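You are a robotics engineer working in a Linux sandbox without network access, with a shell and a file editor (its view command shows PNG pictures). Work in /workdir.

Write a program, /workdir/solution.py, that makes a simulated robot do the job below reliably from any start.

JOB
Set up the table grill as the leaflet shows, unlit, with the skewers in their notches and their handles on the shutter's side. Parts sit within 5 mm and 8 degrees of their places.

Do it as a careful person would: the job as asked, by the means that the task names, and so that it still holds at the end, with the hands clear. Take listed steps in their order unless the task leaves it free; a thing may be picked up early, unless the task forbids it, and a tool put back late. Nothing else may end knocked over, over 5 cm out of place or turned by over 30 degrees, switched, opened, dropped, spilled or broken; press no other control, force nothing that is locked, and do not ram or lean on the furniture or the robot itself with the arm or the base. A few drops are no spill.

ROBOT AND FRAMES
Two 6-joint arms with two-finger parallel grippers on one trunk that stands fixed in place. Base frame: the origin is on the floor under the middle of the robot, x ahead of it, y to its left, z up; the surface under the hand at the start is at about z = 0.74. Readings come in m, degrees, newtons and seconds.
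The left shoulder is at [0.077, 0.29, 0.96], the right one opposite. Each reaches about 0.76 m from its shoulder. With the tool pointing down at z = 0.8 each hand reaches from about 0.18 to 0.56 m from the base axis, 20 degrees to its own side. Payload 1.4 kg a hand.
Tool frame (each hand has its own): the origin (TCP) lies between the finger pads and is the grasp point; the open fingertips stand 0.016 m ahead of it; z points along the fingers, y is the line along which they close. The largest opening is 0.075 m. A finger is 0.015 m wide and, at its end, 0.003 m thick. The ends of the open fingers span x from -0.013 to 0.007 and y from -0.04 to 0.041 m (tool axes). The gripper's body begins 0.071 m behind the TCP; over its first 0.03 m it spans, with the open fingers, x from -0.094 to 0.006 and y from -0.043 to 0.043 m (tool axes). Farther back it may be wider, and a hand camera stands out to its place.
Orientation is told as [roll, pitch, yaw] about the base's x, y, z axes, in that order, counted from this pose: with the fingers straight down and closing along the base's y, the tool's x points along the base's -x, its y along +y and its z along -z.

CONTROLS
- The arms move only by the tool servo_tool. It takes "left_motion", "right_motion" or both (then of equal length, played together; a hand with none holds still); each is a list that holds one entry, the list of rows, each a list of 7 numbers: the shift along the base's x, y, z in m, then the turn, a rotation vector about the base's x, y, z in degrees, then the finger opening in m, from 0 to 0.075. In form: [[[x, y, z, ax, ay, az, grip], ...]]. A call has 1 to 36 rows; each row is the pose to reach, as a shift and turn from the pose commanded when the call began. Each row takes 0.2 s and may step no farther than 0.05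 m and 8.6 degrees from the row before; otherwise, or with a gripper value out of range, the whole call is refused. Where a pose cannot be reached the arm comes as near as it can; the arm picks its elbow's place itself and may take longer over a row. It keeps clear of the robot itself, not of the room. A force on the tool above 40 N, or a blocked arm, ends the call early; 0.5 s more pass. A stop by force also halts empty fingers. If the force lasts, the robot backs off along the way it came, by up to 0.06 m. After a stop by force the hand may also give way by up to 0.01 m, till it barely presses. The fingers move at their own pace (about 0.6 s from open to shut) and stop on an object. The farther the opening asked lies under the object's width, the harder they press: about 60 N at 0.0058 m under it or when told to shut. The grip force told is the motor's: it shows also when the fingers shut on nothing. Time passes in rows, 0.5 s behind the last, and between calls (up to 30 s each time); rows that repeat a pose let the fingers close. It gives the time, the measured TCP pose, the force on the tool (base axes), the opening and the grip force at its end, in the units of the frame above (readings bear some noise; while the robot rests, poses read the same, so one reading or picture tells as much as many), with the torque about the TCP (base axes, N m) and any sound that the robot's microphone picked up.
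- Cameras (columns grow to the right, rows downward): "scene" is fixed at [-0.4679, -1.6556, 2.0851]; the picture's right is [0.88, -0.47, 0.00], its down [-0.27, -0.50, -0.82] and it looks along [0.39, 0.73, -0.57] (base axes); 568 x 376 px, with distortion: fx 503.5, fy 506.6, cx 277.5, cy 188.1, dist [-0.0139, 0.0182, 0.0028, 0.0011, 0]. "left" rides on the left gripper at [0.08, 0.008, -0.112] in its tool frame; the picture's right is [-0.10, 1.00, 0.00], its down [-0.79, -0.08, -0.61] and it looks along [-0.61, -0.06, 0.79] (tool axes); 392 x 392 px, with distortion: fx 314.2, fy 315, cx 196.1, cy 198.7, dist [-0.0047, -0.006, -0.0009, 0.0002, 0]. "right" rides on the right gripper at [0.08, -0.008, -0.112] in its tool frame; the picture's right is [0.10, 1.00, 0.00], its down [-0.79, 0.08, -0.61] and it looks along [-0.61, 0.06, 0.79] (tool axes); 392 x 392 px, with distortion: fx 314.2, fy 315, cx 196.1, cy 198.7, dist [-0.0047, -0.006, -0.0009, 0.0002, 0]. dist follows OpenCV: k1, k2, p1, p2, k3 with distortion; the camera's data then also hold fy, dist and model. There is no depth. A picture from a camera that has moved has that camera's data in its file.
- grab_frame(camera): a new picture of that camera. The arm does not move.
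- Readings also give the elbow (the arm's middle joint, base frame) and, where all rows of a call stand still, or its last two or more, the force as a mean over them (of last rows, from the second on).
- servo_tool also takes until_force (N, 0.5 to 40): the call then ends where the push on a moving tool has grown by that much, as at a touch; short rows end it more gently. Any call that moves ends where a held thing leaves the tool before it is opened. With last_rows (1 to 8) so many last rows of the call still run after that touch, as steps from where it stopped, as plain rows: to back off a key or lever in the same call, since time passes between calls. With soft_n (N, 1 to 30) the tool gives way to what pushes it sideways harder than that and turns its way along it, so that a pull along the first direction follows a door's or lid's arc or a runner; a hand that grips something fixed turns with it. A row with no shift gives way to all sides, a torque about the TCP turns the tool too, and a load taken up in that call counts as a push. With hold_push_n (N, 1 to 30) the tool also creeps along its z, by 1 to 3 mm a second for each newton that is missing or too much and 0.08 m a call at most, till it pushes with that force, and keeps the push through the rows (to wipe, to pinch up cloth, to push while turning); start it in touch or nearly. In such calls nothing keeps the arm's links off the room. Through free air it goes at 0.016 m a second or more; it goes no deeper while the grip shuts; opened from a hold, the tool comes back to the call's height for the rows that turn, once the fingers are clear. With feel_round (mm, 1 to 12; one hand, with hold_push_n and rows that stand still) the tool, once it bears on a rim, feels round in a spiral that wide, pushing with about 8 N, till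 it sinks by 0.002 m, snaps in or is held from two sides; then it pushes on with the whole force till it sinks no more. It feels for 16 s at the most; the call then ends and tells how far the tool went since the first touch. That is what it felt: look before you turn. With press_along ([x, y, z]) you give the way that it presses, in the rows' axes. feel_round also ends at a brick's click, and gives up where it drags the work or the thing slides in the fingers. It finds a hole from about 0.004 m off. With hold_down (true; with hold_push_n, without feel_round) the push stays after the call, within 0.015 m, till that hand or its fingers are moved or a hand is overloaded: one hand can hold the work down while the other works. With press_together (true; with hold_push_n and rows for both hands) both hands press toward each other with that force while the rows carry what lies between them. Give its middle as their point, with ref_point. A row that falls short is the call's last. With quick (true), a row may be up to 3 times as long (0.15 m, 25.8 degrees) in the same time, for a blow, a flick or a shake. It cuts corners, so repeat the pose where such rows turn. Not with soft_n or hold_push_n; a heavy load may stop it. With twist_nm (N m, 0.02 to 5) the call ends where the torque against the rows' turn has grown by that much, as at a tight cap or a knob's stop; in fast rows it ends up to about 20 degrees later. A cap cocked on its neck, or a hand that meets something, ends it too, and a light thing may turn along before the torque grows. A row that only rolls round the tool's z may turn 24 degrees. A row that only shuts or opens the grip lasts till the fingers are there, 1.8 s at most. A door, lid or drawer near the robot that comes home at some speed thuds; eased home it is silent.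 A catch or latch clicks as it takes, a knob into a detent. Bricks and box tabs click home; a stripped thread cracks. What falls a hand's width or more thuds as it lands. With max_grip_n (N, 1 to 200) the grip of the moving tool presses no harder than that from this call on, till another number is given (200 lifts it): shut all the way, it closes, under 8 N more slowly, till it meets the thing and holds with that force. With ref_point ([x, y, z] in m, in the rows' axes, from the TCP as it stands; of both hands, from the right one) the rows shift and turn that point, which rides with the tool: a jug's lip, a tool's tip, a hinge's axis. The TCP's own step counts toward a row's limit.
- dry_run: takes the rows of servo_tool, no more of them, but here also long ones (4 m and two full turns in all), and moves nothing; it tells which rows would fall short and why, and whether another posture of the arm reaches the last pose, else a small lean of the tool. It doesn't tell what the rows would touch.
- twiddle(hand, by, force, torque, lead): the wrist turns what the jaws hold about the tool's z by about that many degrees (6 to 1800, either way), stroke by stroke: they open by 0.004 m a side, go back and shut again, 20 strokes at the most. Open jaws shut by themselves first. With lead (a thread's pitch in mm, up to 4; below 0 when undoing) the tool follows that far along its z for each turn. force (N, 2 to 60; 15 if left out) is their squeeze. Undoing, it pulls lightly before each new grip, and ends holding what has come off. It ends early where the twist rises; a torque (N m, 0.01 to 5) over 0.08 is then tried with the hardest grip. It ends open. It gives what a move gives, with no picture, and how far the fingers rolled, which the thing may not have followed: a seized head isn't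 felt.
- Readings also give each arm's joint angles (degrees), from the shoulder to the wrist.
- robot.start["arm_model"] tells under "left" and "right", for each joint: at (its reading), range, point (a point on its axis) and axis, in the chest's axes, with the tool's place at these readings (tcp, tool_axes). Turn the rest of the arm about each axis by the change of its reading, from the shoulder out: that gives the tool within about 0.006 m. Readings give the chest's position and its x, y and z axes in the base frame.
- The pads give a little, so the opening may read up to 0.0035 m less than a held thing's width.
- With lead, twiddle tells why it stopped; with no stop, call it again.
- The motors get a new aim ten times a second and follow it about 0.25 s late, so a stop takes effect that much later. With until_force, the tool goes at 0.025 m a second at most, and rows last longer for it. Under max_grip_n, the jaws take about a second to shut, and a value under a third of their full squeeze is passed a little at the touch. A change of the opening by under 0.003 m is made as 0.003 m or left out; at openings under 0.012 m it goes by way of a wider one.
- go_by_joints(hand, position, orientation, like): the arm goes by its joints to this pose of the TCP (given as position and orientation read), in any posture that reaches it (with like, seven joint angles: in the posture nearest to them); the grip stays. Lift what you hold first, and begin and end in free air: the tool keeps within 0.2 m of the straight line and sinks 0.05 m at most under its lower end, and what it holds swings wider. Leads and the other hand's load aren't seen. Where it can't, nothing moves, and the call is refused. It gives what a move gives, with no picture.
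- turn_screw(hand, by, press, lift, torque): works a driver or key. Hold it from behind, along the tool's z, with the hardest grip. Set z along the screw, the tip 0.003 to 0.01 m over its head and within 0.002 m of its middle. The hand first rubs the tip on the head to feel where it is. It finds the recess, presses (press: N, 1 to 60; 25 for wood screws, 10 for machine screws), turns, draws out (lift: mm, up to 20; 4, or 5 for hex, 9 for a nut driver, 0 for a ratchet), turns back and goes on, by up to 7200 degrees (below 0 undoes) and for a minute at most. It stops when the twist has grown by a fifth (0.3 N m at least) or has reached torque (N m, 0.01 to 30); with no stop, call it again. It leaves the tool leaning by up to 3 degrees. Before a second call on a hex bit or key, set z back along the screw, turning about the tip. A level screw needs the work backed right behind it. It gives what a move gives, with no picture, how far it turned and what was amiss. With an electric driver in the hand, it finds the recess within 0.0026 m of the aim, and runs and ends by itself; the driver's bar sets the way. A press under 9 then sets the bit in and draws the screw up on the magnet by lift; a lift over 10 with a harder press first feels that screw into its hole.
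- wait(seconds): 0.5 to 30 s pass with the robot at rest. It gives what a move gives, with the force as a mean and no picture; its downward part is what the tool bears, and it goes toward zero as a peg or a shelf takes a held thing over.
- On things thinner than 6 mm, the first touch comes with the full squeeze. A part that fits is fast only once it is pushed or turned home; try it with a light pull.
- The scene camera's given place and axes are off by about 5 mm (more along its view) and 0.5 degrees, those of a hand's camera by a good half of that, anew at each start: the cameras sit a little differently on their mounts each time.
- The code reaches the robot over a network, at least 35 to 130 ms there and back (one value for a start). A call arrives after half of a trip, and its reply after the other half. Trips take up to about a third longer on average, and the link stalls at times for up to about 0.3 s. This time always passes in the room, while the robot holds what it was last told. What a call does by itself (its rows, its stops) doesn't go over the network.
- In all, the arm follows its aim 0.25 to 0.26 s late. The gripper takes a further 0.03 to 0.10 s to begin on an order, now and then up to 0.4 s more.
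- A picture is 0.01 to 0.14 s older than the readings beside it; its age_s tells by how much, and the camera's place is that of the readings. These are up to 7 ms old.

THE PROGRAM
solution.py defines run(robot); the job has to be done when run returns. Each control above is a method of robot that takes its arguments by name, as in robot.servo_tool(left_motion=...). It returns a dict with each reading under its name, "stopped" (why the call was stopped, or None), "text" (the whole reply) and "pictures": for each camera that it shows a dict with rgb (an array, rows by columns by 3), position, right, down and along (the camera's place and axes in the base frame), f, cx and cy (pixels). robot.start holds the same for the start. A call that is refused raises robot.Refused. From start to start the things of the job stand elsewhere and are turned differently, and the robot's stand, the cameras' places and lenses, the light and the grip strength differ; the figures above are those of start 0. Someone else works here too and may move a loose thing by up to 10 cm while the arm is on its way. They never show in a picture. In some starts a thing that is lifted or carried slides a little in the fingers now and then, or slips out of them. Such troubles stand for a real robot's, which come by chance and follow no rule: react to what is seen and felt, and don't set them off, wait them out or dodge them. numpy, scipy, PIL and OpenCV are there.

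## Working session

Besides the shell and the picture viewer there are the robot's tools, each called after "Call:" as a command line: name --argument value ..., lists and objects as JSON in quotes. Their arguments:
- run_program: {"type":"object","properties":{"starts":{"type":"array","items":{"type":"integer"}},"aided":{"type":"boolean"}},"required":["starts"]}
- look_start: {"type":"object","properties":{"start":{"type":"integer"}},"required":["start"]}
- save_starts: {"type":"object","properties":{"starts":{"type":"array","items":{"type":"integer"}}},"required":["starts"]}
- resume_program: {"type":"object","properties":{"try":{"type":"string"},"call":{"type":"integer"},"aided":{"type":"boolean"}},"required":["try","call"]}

Start 0 reads:
clock: 0.0
left_position: [0.3056, 0.1335, 0.9932]
left_orientation: [-0.3, 0.1, -0.2]
left_force: [-0.4, 0.3, 0.3]
left_wrist_torque: [0.02, 0.04, -0.01]
left_gripper_width: 0.075
left_gripper_force: 0.0
left_joint angles: [29.7, 13.6, 0.0, 86.3, 80.0, 89.7, 29.5]
left_elbow: [0.1311, 0.2588, 1.2171]
right_position: [0.3091, -0.1267, 0.9931]
right_orientation: [0.4, -0.2, 0.3]
right_force: [0.6, 0.2, 0.3]
right_wrist_torque: [0.01, -0.01, 0.0]
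right_gripper_width: 0.075
right_gripper_force: 0.1
right_joint angles: [30.5, 14.8, 0.0, 84.8, 80.1, 89.7, 30.2]
right_elbow: [0.135, -0.256, 1.2148]
chest position: [-0.0, 0.0, 0.96]
chest axes: [[1.0, 0.0004, 0.0], [-0.0004, 1.0, 0.0], [0.0, 0.0, 1.0]]
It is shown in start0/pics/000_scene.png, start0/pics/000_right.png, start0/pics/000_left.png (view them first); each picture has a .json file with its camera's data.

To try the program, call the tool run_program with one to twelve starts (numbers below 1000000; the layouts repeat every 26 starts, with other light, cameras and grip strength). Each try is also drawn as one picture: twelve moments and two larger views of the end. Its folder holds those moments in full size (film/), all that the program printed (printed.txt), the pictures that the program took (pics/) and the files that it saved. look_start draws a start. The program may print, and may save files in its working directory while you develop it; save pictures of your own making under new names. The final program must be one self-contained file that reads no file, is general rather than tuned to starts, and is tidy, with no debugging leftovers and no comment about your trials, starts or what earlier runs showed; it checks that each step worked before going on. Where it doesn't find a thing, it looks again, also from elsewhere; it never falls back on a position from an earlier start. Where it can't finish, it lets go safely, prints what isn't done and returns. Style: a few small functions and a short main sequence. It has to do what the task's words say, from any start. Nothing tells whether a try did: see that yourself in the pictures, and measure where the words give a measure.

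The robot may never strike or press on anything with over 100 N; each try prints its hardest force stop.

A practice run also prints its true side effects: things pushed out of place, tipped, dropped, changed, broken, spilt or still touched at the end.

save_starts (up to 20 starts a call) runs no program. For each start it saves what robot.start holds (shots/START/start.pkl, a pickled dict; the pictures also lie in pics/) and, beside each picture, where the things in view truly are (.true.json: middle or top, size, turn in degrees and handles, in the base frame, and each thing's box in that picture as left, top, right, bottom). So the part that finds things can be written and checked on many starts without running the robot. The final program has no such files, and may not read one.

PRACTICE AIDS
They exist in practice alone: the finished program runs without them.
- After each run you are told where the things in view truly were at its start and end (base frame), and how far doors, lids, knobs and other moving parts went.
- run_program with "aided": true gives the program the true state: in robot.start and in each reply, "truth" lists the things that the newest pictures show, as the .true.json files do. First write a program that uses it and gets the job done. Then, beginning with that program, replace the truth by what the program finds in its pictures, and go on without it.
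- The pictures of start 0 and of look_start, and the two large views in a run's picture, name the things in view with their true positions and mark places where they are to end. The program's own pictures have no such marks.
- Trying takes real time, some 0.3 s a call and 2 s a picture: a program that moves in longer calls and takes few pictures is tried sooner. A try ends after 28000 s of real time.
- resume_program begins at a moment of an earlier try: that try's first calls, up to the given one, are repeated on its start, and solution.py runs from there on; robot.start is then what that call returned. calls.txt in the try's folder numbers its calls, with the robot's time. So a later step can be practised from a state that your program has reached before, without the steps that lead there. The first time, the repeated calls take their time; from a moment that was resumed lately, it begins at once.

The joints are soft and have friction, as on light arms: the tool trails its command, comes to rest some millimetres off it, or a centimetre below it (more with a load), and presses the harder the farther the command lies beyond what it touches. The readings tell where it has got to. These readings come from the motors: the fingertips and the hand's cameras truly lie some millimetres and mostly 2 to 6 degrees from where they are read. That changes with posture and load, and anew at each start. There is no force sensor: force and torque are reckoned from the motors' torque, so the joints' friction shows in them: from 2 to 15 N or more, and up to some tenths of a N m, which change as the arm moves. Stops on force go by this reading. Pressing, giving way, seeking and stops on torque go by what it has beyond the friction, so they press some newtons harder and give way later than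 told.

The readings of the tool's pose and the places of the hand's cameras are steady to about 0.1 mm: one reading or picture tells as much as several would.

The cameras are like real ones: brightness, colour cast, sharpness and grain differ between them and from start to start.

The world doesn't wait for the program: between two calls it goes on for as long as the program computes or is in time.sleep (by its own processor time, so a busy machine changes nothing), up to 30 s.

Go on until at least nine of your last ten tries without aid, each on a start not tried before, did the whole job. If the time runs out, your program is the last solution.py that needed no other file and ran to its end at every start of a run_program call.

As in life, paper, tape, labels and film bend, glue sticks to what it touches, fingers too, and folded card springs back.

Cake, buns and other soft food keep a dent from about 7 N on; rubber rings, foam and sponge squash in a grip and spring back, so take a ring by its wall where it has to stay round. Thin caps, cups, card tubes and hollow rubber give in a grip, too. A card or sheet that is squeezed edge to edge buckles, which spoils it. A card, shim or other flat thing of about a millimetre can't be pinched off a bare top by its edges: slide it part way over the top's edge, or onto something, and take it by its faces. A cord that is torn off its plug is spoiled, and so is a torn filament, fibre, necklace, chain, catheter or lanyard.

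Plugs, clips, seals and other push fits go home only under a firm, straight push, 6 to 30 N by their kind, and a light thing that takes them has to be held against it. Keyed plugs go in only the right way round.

```bash
cd /workdir; ls -laR . | head -50; cat start0/pics/*.json; nproc; python3 -V
```

```text
.:
total 16
drwxr-xr-x  4 agent agent 4096 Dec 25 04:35 .
drwxr-xr-x 22 root  root  4096 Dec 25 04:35 ..
drwxr-xr-x  2 agent agent 4096 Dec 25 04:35 pics
drwxr-xr-x  3 agent agent 4096 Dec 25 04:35 start0

./pics:
total 8
drwxr-xr-x 2 agent agent 4096 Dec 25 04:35 .
drwxr-xr-x 4 agent agent 4096 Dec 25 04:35 ..

./start0:
total 12
drwxr-xr-x 3 agent agent 4096 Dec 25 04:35 .
drwxr-xr-x 4 agent agent 4096 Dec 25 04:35 ..
drwxr-xr-x 2 agent agent 4096 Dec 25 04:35 pics

./start0/pics:
total 728
drwxr-xr-x 2 agent agent   4096 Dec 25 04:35 .
drwxr-xr-x 3 agent agent   4096 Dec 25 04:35 ..
-rw-r--r-- 1 agent agent    276 Jan  1  1970 000_left.json
-rw-r--r-- 1 agent agent 220413 Jan  1  1970 000_left.png
-rw-r--r-- 1 agent agent    277 Jan  1  1970 000_right.json
-rw-r--r-- 1 agent agent 193538 Jan  1  1970 000_right.png
-rw-r--r-- 1 agent agent    277 Jan  1  1970 000_scene.json
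-rw-r--r-- 1 agent agent 305877 Jan  1  1970 000_scene.png
{"position": [0.2253, 0.1427, 1.105], "right": [0.1009, 0.9949, -0.0045], "down": [0.7876, -0.077, 0.6114], "along": [0.608, -0.0652, -0.7913], "f": 314.2, "cx": 196.1, "cy": 198.7, "fy": 315.0, "dist": [-0.0047, -0.006, -0.0009, 0.0002, 0], "model": "radial", "age_s": 0.049}{"position": [0.2286, -0.136, 1.1047], "right": [-0.1016, 0.9948, 0.0081], "down": [0.7847, 0.0751, 0.6154], "along": [0.6115, 0.0689, -0.7882], "f": 314.2, "cx": 196.1, "cy": 198.7, "fy": 315.0, "dist": [-0.0047, -0.006, -0.0009, 0.0002, 0], "model": "radial", "age_s": 0.039}{"position": [-0.4679, -1.6556, 2.0851], "right": [0.8823, -0.4706, 0.0], "down": [-0.2672, -0.501, -0.8231], "along": [0.3874, 0.7263, -0.5678], "f": 503.5, "cx": 277.5, "cy": 188.1, "fy": 506.6, "dist": [-0.0139, 0.0182, 0.0028, 0.0011, 0], "model": "radial", "age_s": 0.029}2
Python 3.13.15
```

View /workdir/start0/pics/000_scene.png

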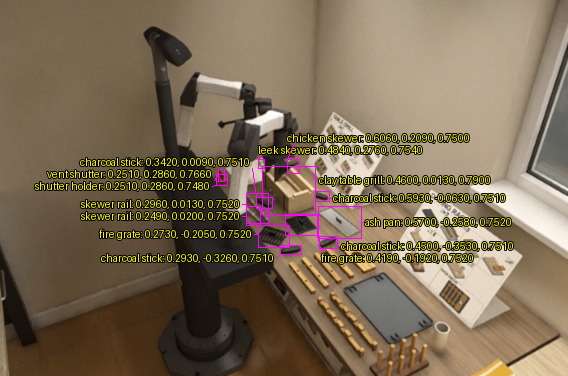

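View /workdir/start0/pics/000_left.png

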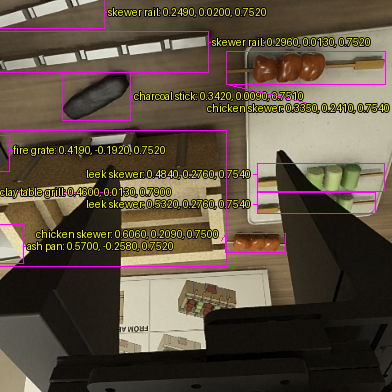

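View /workdir/start0/pics/000_right.png

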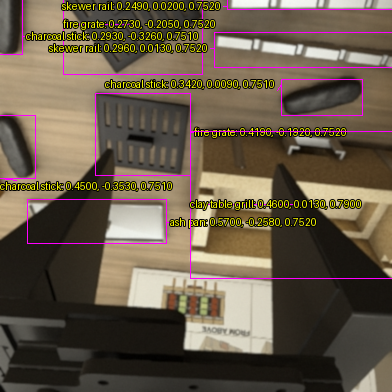

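Call:
save_starts --starts '[0,1,2,3,4,5,6,7,8,9,10,11,12,13,14,15,16,17,18,19]'

```text
shots/0: start.pkl, pics/000_scene.true.json, pics/000_right.true.json, pics/000_left.true.json
shots/1: start.pkl, pics/000_scene.true.json, pics/000_right.true.json, pics/000_left.true.json
shots/2: start.pkl, pics/000_scene.true.json, pics/000_right.true.json, pics/000_left.true.json
shots/3: start.pkl, pics/000_scene.true.json, pics/000_right.true.json, pics/000_left.true.json
shots/4: start.pkl, pics/000_scene.true.json, pics/000_right.true.json, pics/000_left.true.json
shots/5: start.pkl, pics/000_scene.true.json, pics/000_right.true.json, pics/000_left.true.json
shots/6: start.pkl, pics/000_scene.true.json, pics/000_right.true.json, pics/000_left.true.json
shots/7: start.pkl, pics/000_scene.true.json, pics/000_right.true.json, pics/000_left.true.json
shots/8: start.pkl, pics/000_scene.true.json, pics/000_right.true.json, pics/000_left.true.json
shots/9: start.pkl, pics/000_scene.true.json, pics/000_right.true.json, pics/000_left.true.json
shots/10: start.pkl, pics/000_scene.true.json, pics/000_right.true.json, pics/000_left.true.json
shots/11: start.pkl, pics/000_scene.true.json, pics/000_right.true.json, pics/000_left.true.json
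shots/12: start.pkl, pics/000_scene.true.json, pics/000_right.true.json, pics/000_left.true.json
shots/13: start.pkl, pics/000_scene.true.json, pics/000_right.true.json, pics/000_left.true.json
shots/14: start.pkl, pics/000_scene.true.json, pics/000_right.true.json, pics/000_left.true.json
shots/15: start.pkl, pics/000_scene.true.json, pics/000_right.true.json, pics/000_left.true.json
shots/16: start.pkl, pics/000_scene.true.json, pics/000_right.true.json, pics/000_left.true.json
shots/17: start.pkl, pics/000_scene.true.json, pics/000_right.true.json, pics/000_left.true.json
shots/18: start.pkl, pics/000_scene.true.json, pics/000_right.true.json, pics/000_left.true.json
shots/19: start.pkl, pics/000_scene.true.json, pics/000_right.true.json, pics/000_left.true.json
```

Call:
look_start --start 1

```text
clock: 0.0
left_position: [0.265, 0.4523, 1.0231]
left_orientation: [0.5, 0.0, 0.3]
left_force: [-0.2, -0.1, 0.9]
left_wrist_torque: [-0.02, 0.03, -0.01]
left_gripper_width: 0.075
left_gripper_force: 0.1
left_joint angles: [-31.2, 4.8, 0.0, 89.8, 85.2, 90.4, -31.0]
left_elbow: [0.096, 0.322, 1.223]
right_position: [0.2872, -0.1702, 0.9929]
right_orientation: [0.3, 0.0, 0.3]
right_force: [0.1, 0.1, 0.2]
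right_wrist_torque: [0.01, -0.01, 0.0]
right_gripper_width: 0.075
right_gripper_force: 0.0
right_joint angles: [25.5, 6.1, 0.0, 95.1, 78.6, 89.7, 25.2]
right_elbow: [0.1038, -0.2791, 1.223]
chest position: [-0.0001, -0.0, 0.9601]
chest axes: [[1.0, 0.0004, 0.0], [-0.0004, 1.0, 0.0], [0.0, 0.0, 1.0]]
pictures: runs/002_start1/pics/000_scene.png, runs/002_start1/pics/000_right.png, runs/002_start1/pics/000_left.png
```

```bash
cd /workdir; ls -R shots/0 runs; cat shots/0/pics/000_scene.true.json; echo; python3 -c "
import pickle
s=pickle.load(open('shots/0/start.pkl','rb'))
for k,v in s.items():
    if k=='pictures':
        for c,p in v.items(): print(c,{a:(b if a!='rgb' else b.shape) for a,b in p.items()})
    else: print(k,repr(v))
"; pip list 2>/dev/null
```

```text
runs:
002_start1

runs/002_start1:
pics

runs/002_start1/pics:
000_left.json
000_left.png
000_right.json
000_right.png
000_scene.json
000_scene.png

shots/0:
pics
start.pkl

shots/0/pics:
000_left.json
000_left.png
000_left.true.json
000_right.json
000_right.png
000_right.true.json
000_scene.json
000_scene.png
000_scene.true.json
{"time_s": 0.0, "things": [{"name": "ash pan", "centre": [0.57, -0.258, 0.752], "size": [0.2, 0.076, 0.024], "yaw": -84.0, "tilt": 0, "foot_top_z": [0.74, 0.764], "box": [318, 206, 361, 238]}, {"name": "fire grate", "centre": [0.273, -0.205, 0.752], "size": [0.11, 0.097, 0.024], "yaw": 126.0, "tilt": 0, "foot_top_z": [0.74, 0.764], "box": [258, 225, 289, 247]}, {"name": "fire grate", "centre": [0.419, -0.192, 0.752], "size": [0.11, 0.097, 0.024], "yaw": -92.0, "tilt": 0, "foot_top_z": [0.74, 0.764], "box": [285, 214, 317, 235]}, {"name": "charcoal stick", "centre": [0.293, -0.326, 0.751], "size": [0.085, 0.025, 0.023], "yaw": -14.0, "tilt": 0, "foot_top_z": [0.74, 0.763], "box":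 [280, 245, 301, 254]}, {"name": "charcoal stick", "centre": [0.45, -0.353, 0.751], "size": [0.085, 0.025, 0.023], "yaw": 6.0, "tilt": 0, "foot_top_z": [0.74, 0.763], "box": [319, 236, 337, 248]}, {"name": "charcoal stick", "centre": [0.593, -0.063, 0.751], "size": [0.085, 0.025, 0.023], "yaw": 124.0, "tilt": 0, "foot_top_z": [0.74, 0.763], "box": [315, 191, 329, 201]}, {"name": "charcoal stick", "centre": [0.342, 0.009, 0.751], "size": [0.085, 0.025, 0.023], "yaw": -69.0, "tilt": 0, "foot_top_z": [0.74, 0.763], "box": [256, 197, 272, 208]}, {"name": "vent shutter", "centre": [0.251, 0.286, 0.766], "size": [0.056, 0.006, 0.045], "yaw": -91.0, "tilt": 0, "foot_top_z": [0.744, 0.789], "box": [218, 169, 224, 181]}, {"name": "skewer rail", "centre": [0.249, 0.02, 0.752], "size": [0.26, 0.009, 0.024], "yaw": 96.0, "tilt": 0, "foot_top_z": [0.74, 0.764], "box": [246, 206, 260, 225]}, {"name": "skewer rail", "centre": [0.296, 0.013, 0.752], "size": [0.26, 0.009, 0.024], "yaw": -90.0, "tilt": 0, "foot_top_z": [0.74, 0.764], "box": [246, 193, 268, 223]}, {"name": "chicken skewer", "centre": [0.335, 0.241, 0.754], "size": [0.027, 0.166, 0.021], "yaw": 176.0, "tilt": 0, "foot_top_z": [0.744, 0.765]}, {"name": "leek skewer", "centre": [0.484, 0.276, 0.754], "size": [0.027, 0.166, 0.021], "yaw": 0.0, "tilt": 0, "foot_top_z": [0.744, 0.765], "box": [258, 159, 264, 168]}, {"name": "leek skewer", "centre": [0.532, 0.276, 0.754], "size": [0.027, 0.166, 0.021], "yaw": 0.0, "tilt": 0, "foot_top_z": [0.744, 0.765]}, {"name": "chicken skewer", "centre": [0.606, 0.209, 0.75], "size": [0.027, 0.166, 0.021], "yaw": 170.0, "tilt": 0, "foot_top_z": [0.74, 0.761], "box": [287, 159, 299, 173]}, {"name": "clay table grill", "centre": [0.46, 0.013, 0.79], "size": [0.26, 0.143, 0.1], "yaw": -90.0, "tilt":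 0, "foot_top_z": [0.74, 0.84], "box": [262, 166, 315, 215]}, {"name": "shutter holder", "centre": [0.251, 0.286, 0.748], "size": [0.072, 0.032, 0.016], "yaw": -91.0, "tilt": 0, "foot_top_z": [0.74, 0.756], "box": [216, 174, 227, 185]}]}
stopped None
text 'clock: 0.0\nleft_position: [0.3056, 0.1335, 0.9932]\nleft_orientation: [-0.3, 0.1, -0.2]\nleft_force: [-0.4, 0.3, 0.3]\nleft_wrist_torque: [0.02, 0.04, -0.01]\nleft_gripper_width: 0.075\nleft_gripper_force: 0.0\nleft_joint angles: [29.7, 13.6, 0.0, 86.3, 80.0, 89.7, 29.5]\nleft_elbow: [0.1311, 0.2588, 1.2171]\nright_position: [0.3091, -0.1267, 0.9931]\nright_orientation: [0.4, -0.2, 0.3]\nright_force: [0.6, 0.2, 0.3]\nright_wrist_torque: [0.01, -0.01, 0.0]\nright_gripper_width: 0.075\nright_gripper_force: 0.1\nright_joint angles: [30.5, 14.8, 0.0, 84.8, 80.1, 89.7, 30.2]\nright_elbow: [0.135, -0.256, 1.2148]\nchest position: [-0.0, 0.0, 0.96]\nchest axes: [[1.0, 0.0004, 0.0], [-0.0004, 1.0, 0.0], [0.0, 0.0, 1.0]]'
clock 0.0
left_position [0.3056, 0.1335, 0.9932]
left_orientation [-0.3, 0.1, -0.2]
left_force [-0.4, 0.3, 0.3]
left_wrist_torque [0.02, 0.04, -0.01]
left_gripper_width 0.075
left_gripper_force 0.0
left_joint angles [29.7, 13.6, 0.0, 86.3, 80.0, 89.7, 29.5]
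left_elbow [0.1311, 0.2588, 1.2171]
right_position [0.3091, -0.1267, 0.9931]
right_orientation [0.4, -0.2, 0.3]
right_force [0.6, 0.2, 0.3]
right_wrist_torque [0.01, -0.01, 0.0]
right_gripper_width 0.075
right_gripper_force 0.1
right_joint angles [30.5, 14.8, 0.0, 84.8, 80.1, 89.7, 30.2]
right_elbow [0.135, -0.256, 1.2148]
chest position [-0.0, 0.0, 0.96]
chest axes [[1.0, 0.0004, 0.0], [-0.0004, 1.0, 0.0], [0.0, 0.0, 1.0]]
scene {'position': array([-0.4679, -1.6556,  2.0851]), 'right': array([ 0.8823, -0.4706,  0.    ]), 'down': array([-0.2672, -0.501 , -0.8231]), 'along': array([ 0.3874,  0.7263, -0.5678]), 'f': 503.5, 'cx': 277.5, 'cy': 188.1, 'fy': 506.6, 'dist': array([-0.0139,  0.0182,  0.0028,  0.0011,  0.    ]), 'model': 'radial', 'age_s': 0.029, 'rgb': (376, 568, 3)}
right {'position': array([ 0.2286, -0.136 ,  1.1047]), 'right': array([-0.1016,  0.9948,  0.0081]), 'down': array([0.7847, 0.0751, 0.6154]), 'along': array([ 0.6115,  0.0689, -0.7882]), 'f': 314.2, 'cx': 196.1, 'cy': 198.7, 'fy': 315.0, 'dist': array([-0.0047, -0.006 , -0.0009,  0.0002,  0.    ]), 'model': 'radial', 'age_s': 0.039, 'rgb': (392, 392, 3)}
left {'position': array([0.2253, 0.1427, 1.105 ]), 'right': array([ 0.1009,  0.9949, -0.0045]), 'down': array([ 0.7876, -0.077 ,  0.6114]), 'along': array([ 0.608 , -0.0652, -0.7913]), 'f': 314.2, 'cx': 196.1, 'cy': 198.7, 'fy': 315.0, 'dist': array([-0.0047, -0.006 , -0.0009,  0.0002,  0.    ]), 'model': 'radial', 'age_s': 0.049, 'rgb': (392, 392, 3)}
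arm_model {'left': {'at': [29.75, 13.63, 0.0, 86.29, 79.99, 89.67, 29.54], 'range': [[-148.0, 173.0], [-88.0, 118.0], [0.0, 0.0], [2.0, 175.0], [-88.0, 88.0], [2.0, 178.0], [-118.0, 118.0]], 'point': [[0.06, 0.3, -0.0409], [0.0774, 0.2901, 0.0], [0.0774, 0.2901, 0.0], [0.1314, 0.2592, 0.2566], [0.3499, 0.1343, 0.2735], [0.3843, 0.1147, 0.1996], [0.3499, 0.1341, 0.1642]], 'axis': [[0.0, 0.0, -1.0], [0.4962, 0.8682, 0.0], [0.0, 0.0, 0.0], [0.4962, 0.8682, 0.0], [0.4962, 0.8682, 0.0], [0.8682, -0.4962, 0.0017], [0.0014, 0.0059, 1.0]], 'slides': [False, False, False, False, False, False, False], 'tcp': [0.3057, 0.1335, 0.0333], 'tool_axes': [[-1.0, 0.0035, 0.0014], [0.0035, 1.0, -0.0059], [-0.0014, -0.0059, -1.0]]}, 'right': {'at': [30.48, 14.79, 0.0, 84.76, 80.08, 89.75, 30.24], 'range': [[-148.0, 173.0], [-88.0, 118.0], [0.0, 0.0], [2.0, 175.0], [-88.0, 88.0], [2.0, 178.0], [-118.0, 118.0]], 'point': [[0.06, -0.3, -0.0409], [0.0772, -0.2898, 0.0], [0.0772, -0.2898, 0.0], [0.1353, -0.2556, 0.2553], [0.3521, -0.128, 0.2738], [0.3866, -0.1078, 0.2], [0.3526, -0.1276, 0.1645]], 'axis': [[0.0, 0.0, 1.0], [-0.5073, 0.8618, 0.0], [0.0, 0.0, 0.0], [-0.5073, 0.8618, 0.0], [-0.5073, 0.8618, 0.0], [-0.8618, -0.5073, -0.0063], [0.0032, 0.007, -1.0]], 'slides': [False, False, False, False, False, False, False], 'tcp': [0.309, -0.1268, 0.0333], 'tool_axes': [[-1.0, -0.0042, -0.0032], [-0.0043, 1.0, 0.007], [0.0032, 0.007, -1.0]]}}
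```

View /workdir/runs/002_start1/pics/000_scene.png

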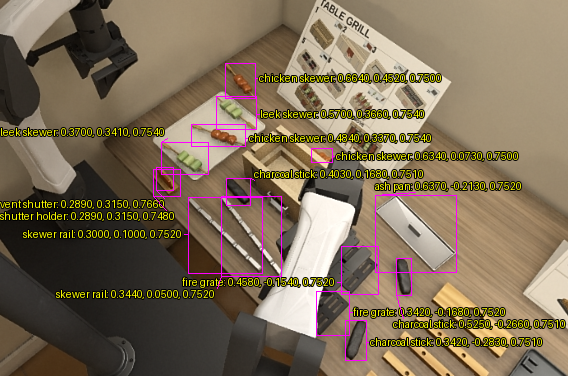

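```bash
cd /workdir; mkdir -p view; cat > sheet.py <<'E'
import sys,pickle,numpy as np
from PIL import Image, ImageDraw
def sheet(ims,cols,out,labels=None,scale=1):
    ims=[Image.fromarray(i) if isinstance(i,np.ndarray) else (Image.open(i) if isinstance(i,str) else i) for i in ims]
    ims=[i.resize((int(i.width*scale),int(i.height*scale)),Image.LANCZOS) if scale!=1 else i for i in ims]
    w=max(i.width for i in ims);h=max(i.height for i in ims)
    rows=(len(ims)+cols-1)//cols
    S=Image.new('RGB',(w*cols,h*rows))
    d=ImageDraw.Draw(S)
    for k,i in enumerate(ims):
        S.paste(i,(k%cols*w,k//cols*h))
        if labels: d.text((k%cols*w+3,k//cols*h+3),str(labels[k]),fill=(0,255,255))
    S.save(out)
if __name__=='__main__':
    out=sys.argv[1];cols=int(sys.argv[2]);scale=float(sys.argv[3])
    fs=sys.argv[4:]
    sheet(fs,cols,out,[f.split('/')[-1] for f in fs],scale)
E
python3 -c "
from sheet import *
S=[pickle.load(open(f'shots/{i}/start.pkl','rb')) for i in range(20)]
sheet([s['pictures']['scene']['rgb'] for s in S[:9]],3,'view/a.png',range(9))
sheet([s['pictures']['scene']['rgb'] for s in S[9:18]],3,'view/b.png',range(9,18))
for s in S: 
    p=s['pictures']; print(p['scene']['position'],p['scene']['f'],p['scene']['rgb'].shape,p['left']['f'],p['left']['rgb'].shape,s['left_position'],s['right_position'],s['chest position'])
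"
```

```text
[-0.4679 -1.6556  2.0851] 503.5 (376, 568, 3) 314.2 (392, 392, 3) [0.3056, 0.1335, 0.9932] [0.3091, -0.1267, 0.9931] [-0.0, 0.0, 0.96]
[ 0.0504 -0.3445  1.7505] 463.5 (376, 568, 3) 314.2 (392, 392, 3) [0.265, 0.4523, 1.0231] [0.2872, -0.1702, 0.9929] [-0.0001, -0.0, 0.9601]
[-0.492  -1.4633  2.2421] 503.5 (376, 568, 3) 314.2 (392, 392, 3) [0.2567, 0.4626, 0.9906] [0.2614, -0.0812, 0.9931] [0.0002, -0.0002, 0.9599]
[-0.1369 -1.0602  2.1527] 503.5 (376, 568, 3) 314.2 (392, 392, 3) [0.2718, 0.0331, 0.993] [0.3004, -0.2541, 0.9935] [-0.0, 0.0001, 0.96]
[-0.4014 -0.8421  2.0417] 503.5 (376, 568, 3) 314.2 (392, 392, 3) [0.3132, 0.2407, 0.993] [0.2713, -0.0322, 0.9935] [0.0001, 0.0001, 0.96]
[ 0.2747 -0.6845  1.4158] 430.9 (376, 568, 3) 314.2 (392, 392, 3) [0.2359, 0.4929, 0.9926] [0.27, -0.0444, 0.9934] [0.0001, 0.0001, 0.9597]
[-0.3271 -1.7151  1.9957] 503.5 (376, 568, 3) 314.2 (392, 392, 3) [0.2579, 0.4608, 0.9924] [0.3117, -0.1165, 0.9938] [-0.0, 0.0001, 0.9602]
[-0.0791 -0.9187  2.3095] 503.5 (376, 568, 3) 314.2 (392, 392, 3) [0.2912, 0.1636, 0.9929] [0.313, -0.119, 0.9933] [0.0, 0.0, 0.9601]
[ 0.3366 -0.2465  1.8555] 329.6 (376, 568, 3) 314.2 (392, 392, 3) [0.2672, 0.0598, 0.993] [0.3257, -0.2233, 0.993] [-0.0001, 0.0001, 0.9599]
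[-0.0938 -1.0237  2.3131] 503.5 (376, 568, 3) 314.2 (392, 392, 3) [0.2671, 0.0634, 0.9931] [0.3259, -0.2229, 0.9929] [0.0001, -0.0, 0.9597]
[0.1259 0.0769 1.8661] 435.3 (376, 568, 3) 314.2 (392, 392, 3) [0.2966, 0.1527, 0.9931] [0.3143, -0.1125, 0.9934] [0.0, 0.0001, 0.9601]
[ 0.0582 -0.6954  1.3989] 496.3 (376, 568, 3) 314.2 (392, 392, 3) [0.2627, 0.4557, 0.9909] [0.3058, -0.1343, 0.9933] [0.0001, -0.0, 0.9599]
[-0.2677 -0.6252  1.9015] 503.5 (376, 568, 3) 314.2 (392, 392, 3) [0.2896, 0.1648, 0.9933] [0.3085, -0.1277, 0.9933] [-0.0001, 0.0, 0.96]
[-0.2683 -1.6879  2.1169] 503.5 (376, 568, 3) 314.2 (392, 392, 3) [0.2604, 0.0814, 1.0235] [0.2838, -0.1756, 0.9932] [-0.0, -0.0, 0.9601]
[ 0.5193 -0.4484  1.6428] 480.1 (376, 568, 3) 314.2 (392, 392, 3) [0.0698, 0.5705, 1.0248] [0.4, -0.3011, 0.8847] [0.0, -0.0001, 0.96]
[ 0.2755 -0.8271  1.4511] 452.2 (376, 568, 3) 314.2 (392, 392, 3) [0.2697, 0.0502, 1.0152] [0.2806, -0.1807, 1.0337] [0.0002, -0.0001, 0.9601]
[ 0.2998 -0.652   1.5911] 451.8 (376, 568, 3) 314.2 (392, 392, 3) [0.2692, 0.0556, 0.993] [0.2809, -0.1802, 1.0331] [-0.0, 0.0001, 0.96]
[-0.0576 -0.8833  2.3195] 503.5 (376, 568, 3) 314.2 (392, 392, 3) [0.2687, 0.0574, 0.9931] [0.2924, -0.1611, 0.9932] [0.0001, 0.0001, 0.9601]
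[-0.1991 -0.9735  2.1829] 503.5 (376, 568, 3) 314.2 (392, 392, 3) [0.2597, 0.083, 1.02] [0.3294, -0.2181, 0.9933] [-0.0, -0.0001, 0.96]
[ 0.1753 -0.6408  1.4586] 477.3 (376, 568, 3) 314.2 (392, 392, 3) [0.334, 0.2125, 0.993] [0.3136, -0.1176, 0.9932] [-0.0, 0.0, 0.96]
```

View /workdir/view/a.png

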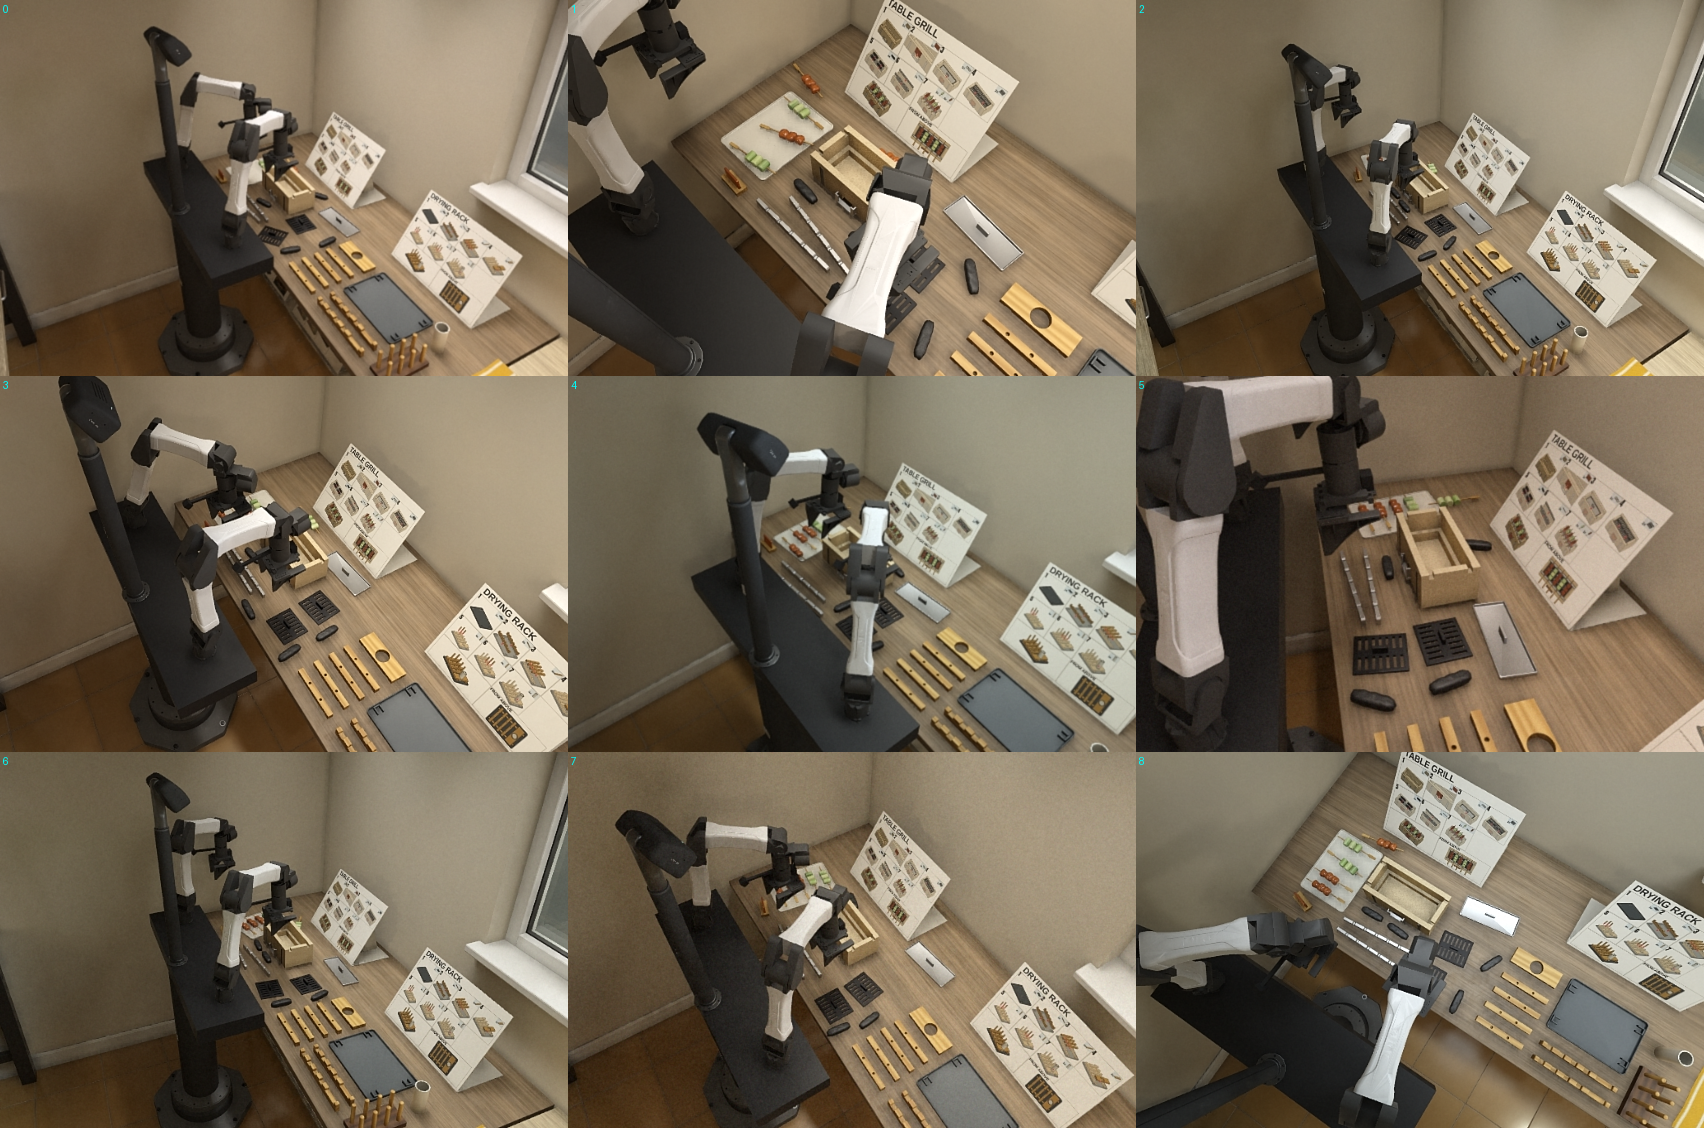

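View /workdir/view/b.png

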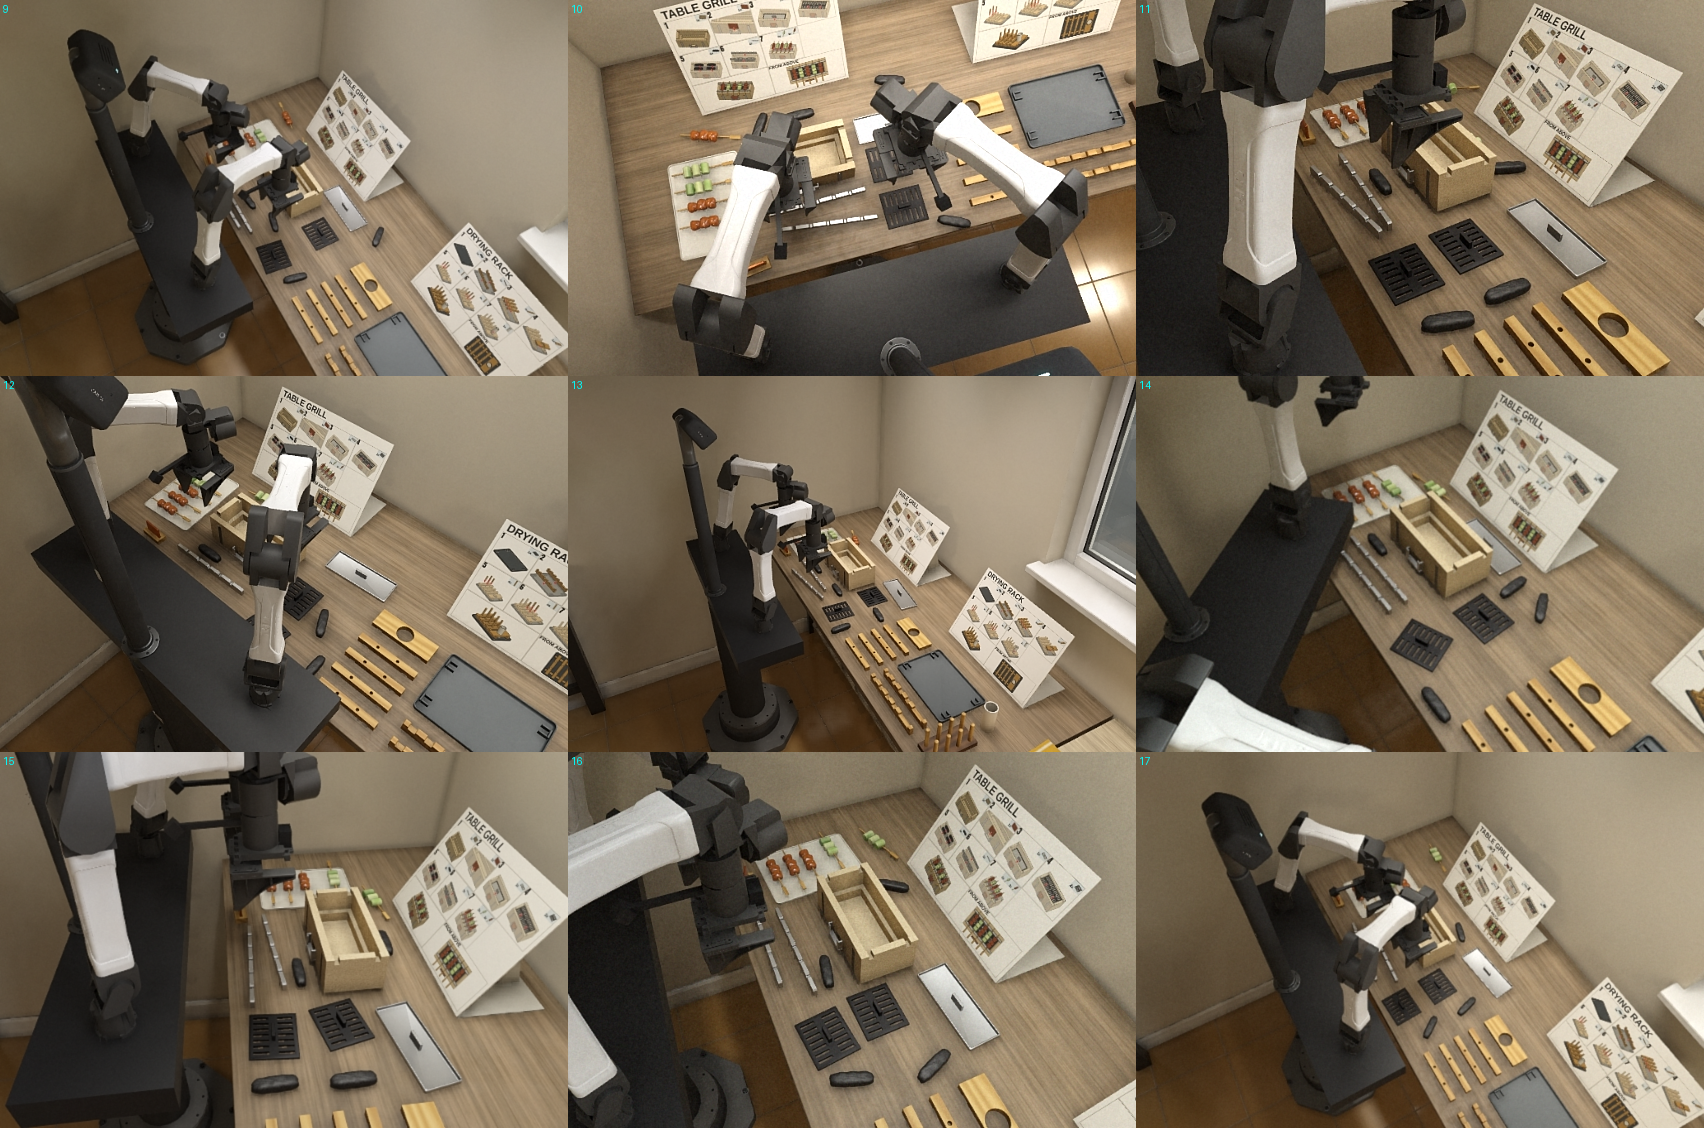

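Call:
save_starts --starts '[20,21,22,23,24,25,26,27]'

```text
shots/20: start.pkl, pics/000_scene.true.json, pics/000_right.true.json, pics/000_left.true.json
shots/21: start.pkl, pics/000_scene.true.json, pics/000_right.true.json, pics/000_left.true.json
shots/22: start.pkl, pics/000_scene.true.json, pics/000_right.true.json, pics/000_left.true.json
shots/23: start.pkl, pics/000_scene.true.json, pics/000_right.true.json, pics/000_left.true.json
shots/24: start.pkl, pics/000_scene.true.json, pics/000_right.true.json, pics/000_left.true.json
shots/25: start.pkl, pics/000_scene.true.json, pics/000_right.true.json, pics/000_left.true.json
shots/26: start.pkl, pics/000_scene.true.json, pics/000_right.true.json, pics/000_left.true.json
shots/27: start.pkl, pics/000_scene.true.json, pics/000_right.true.json, pics/000_left.true.json
```

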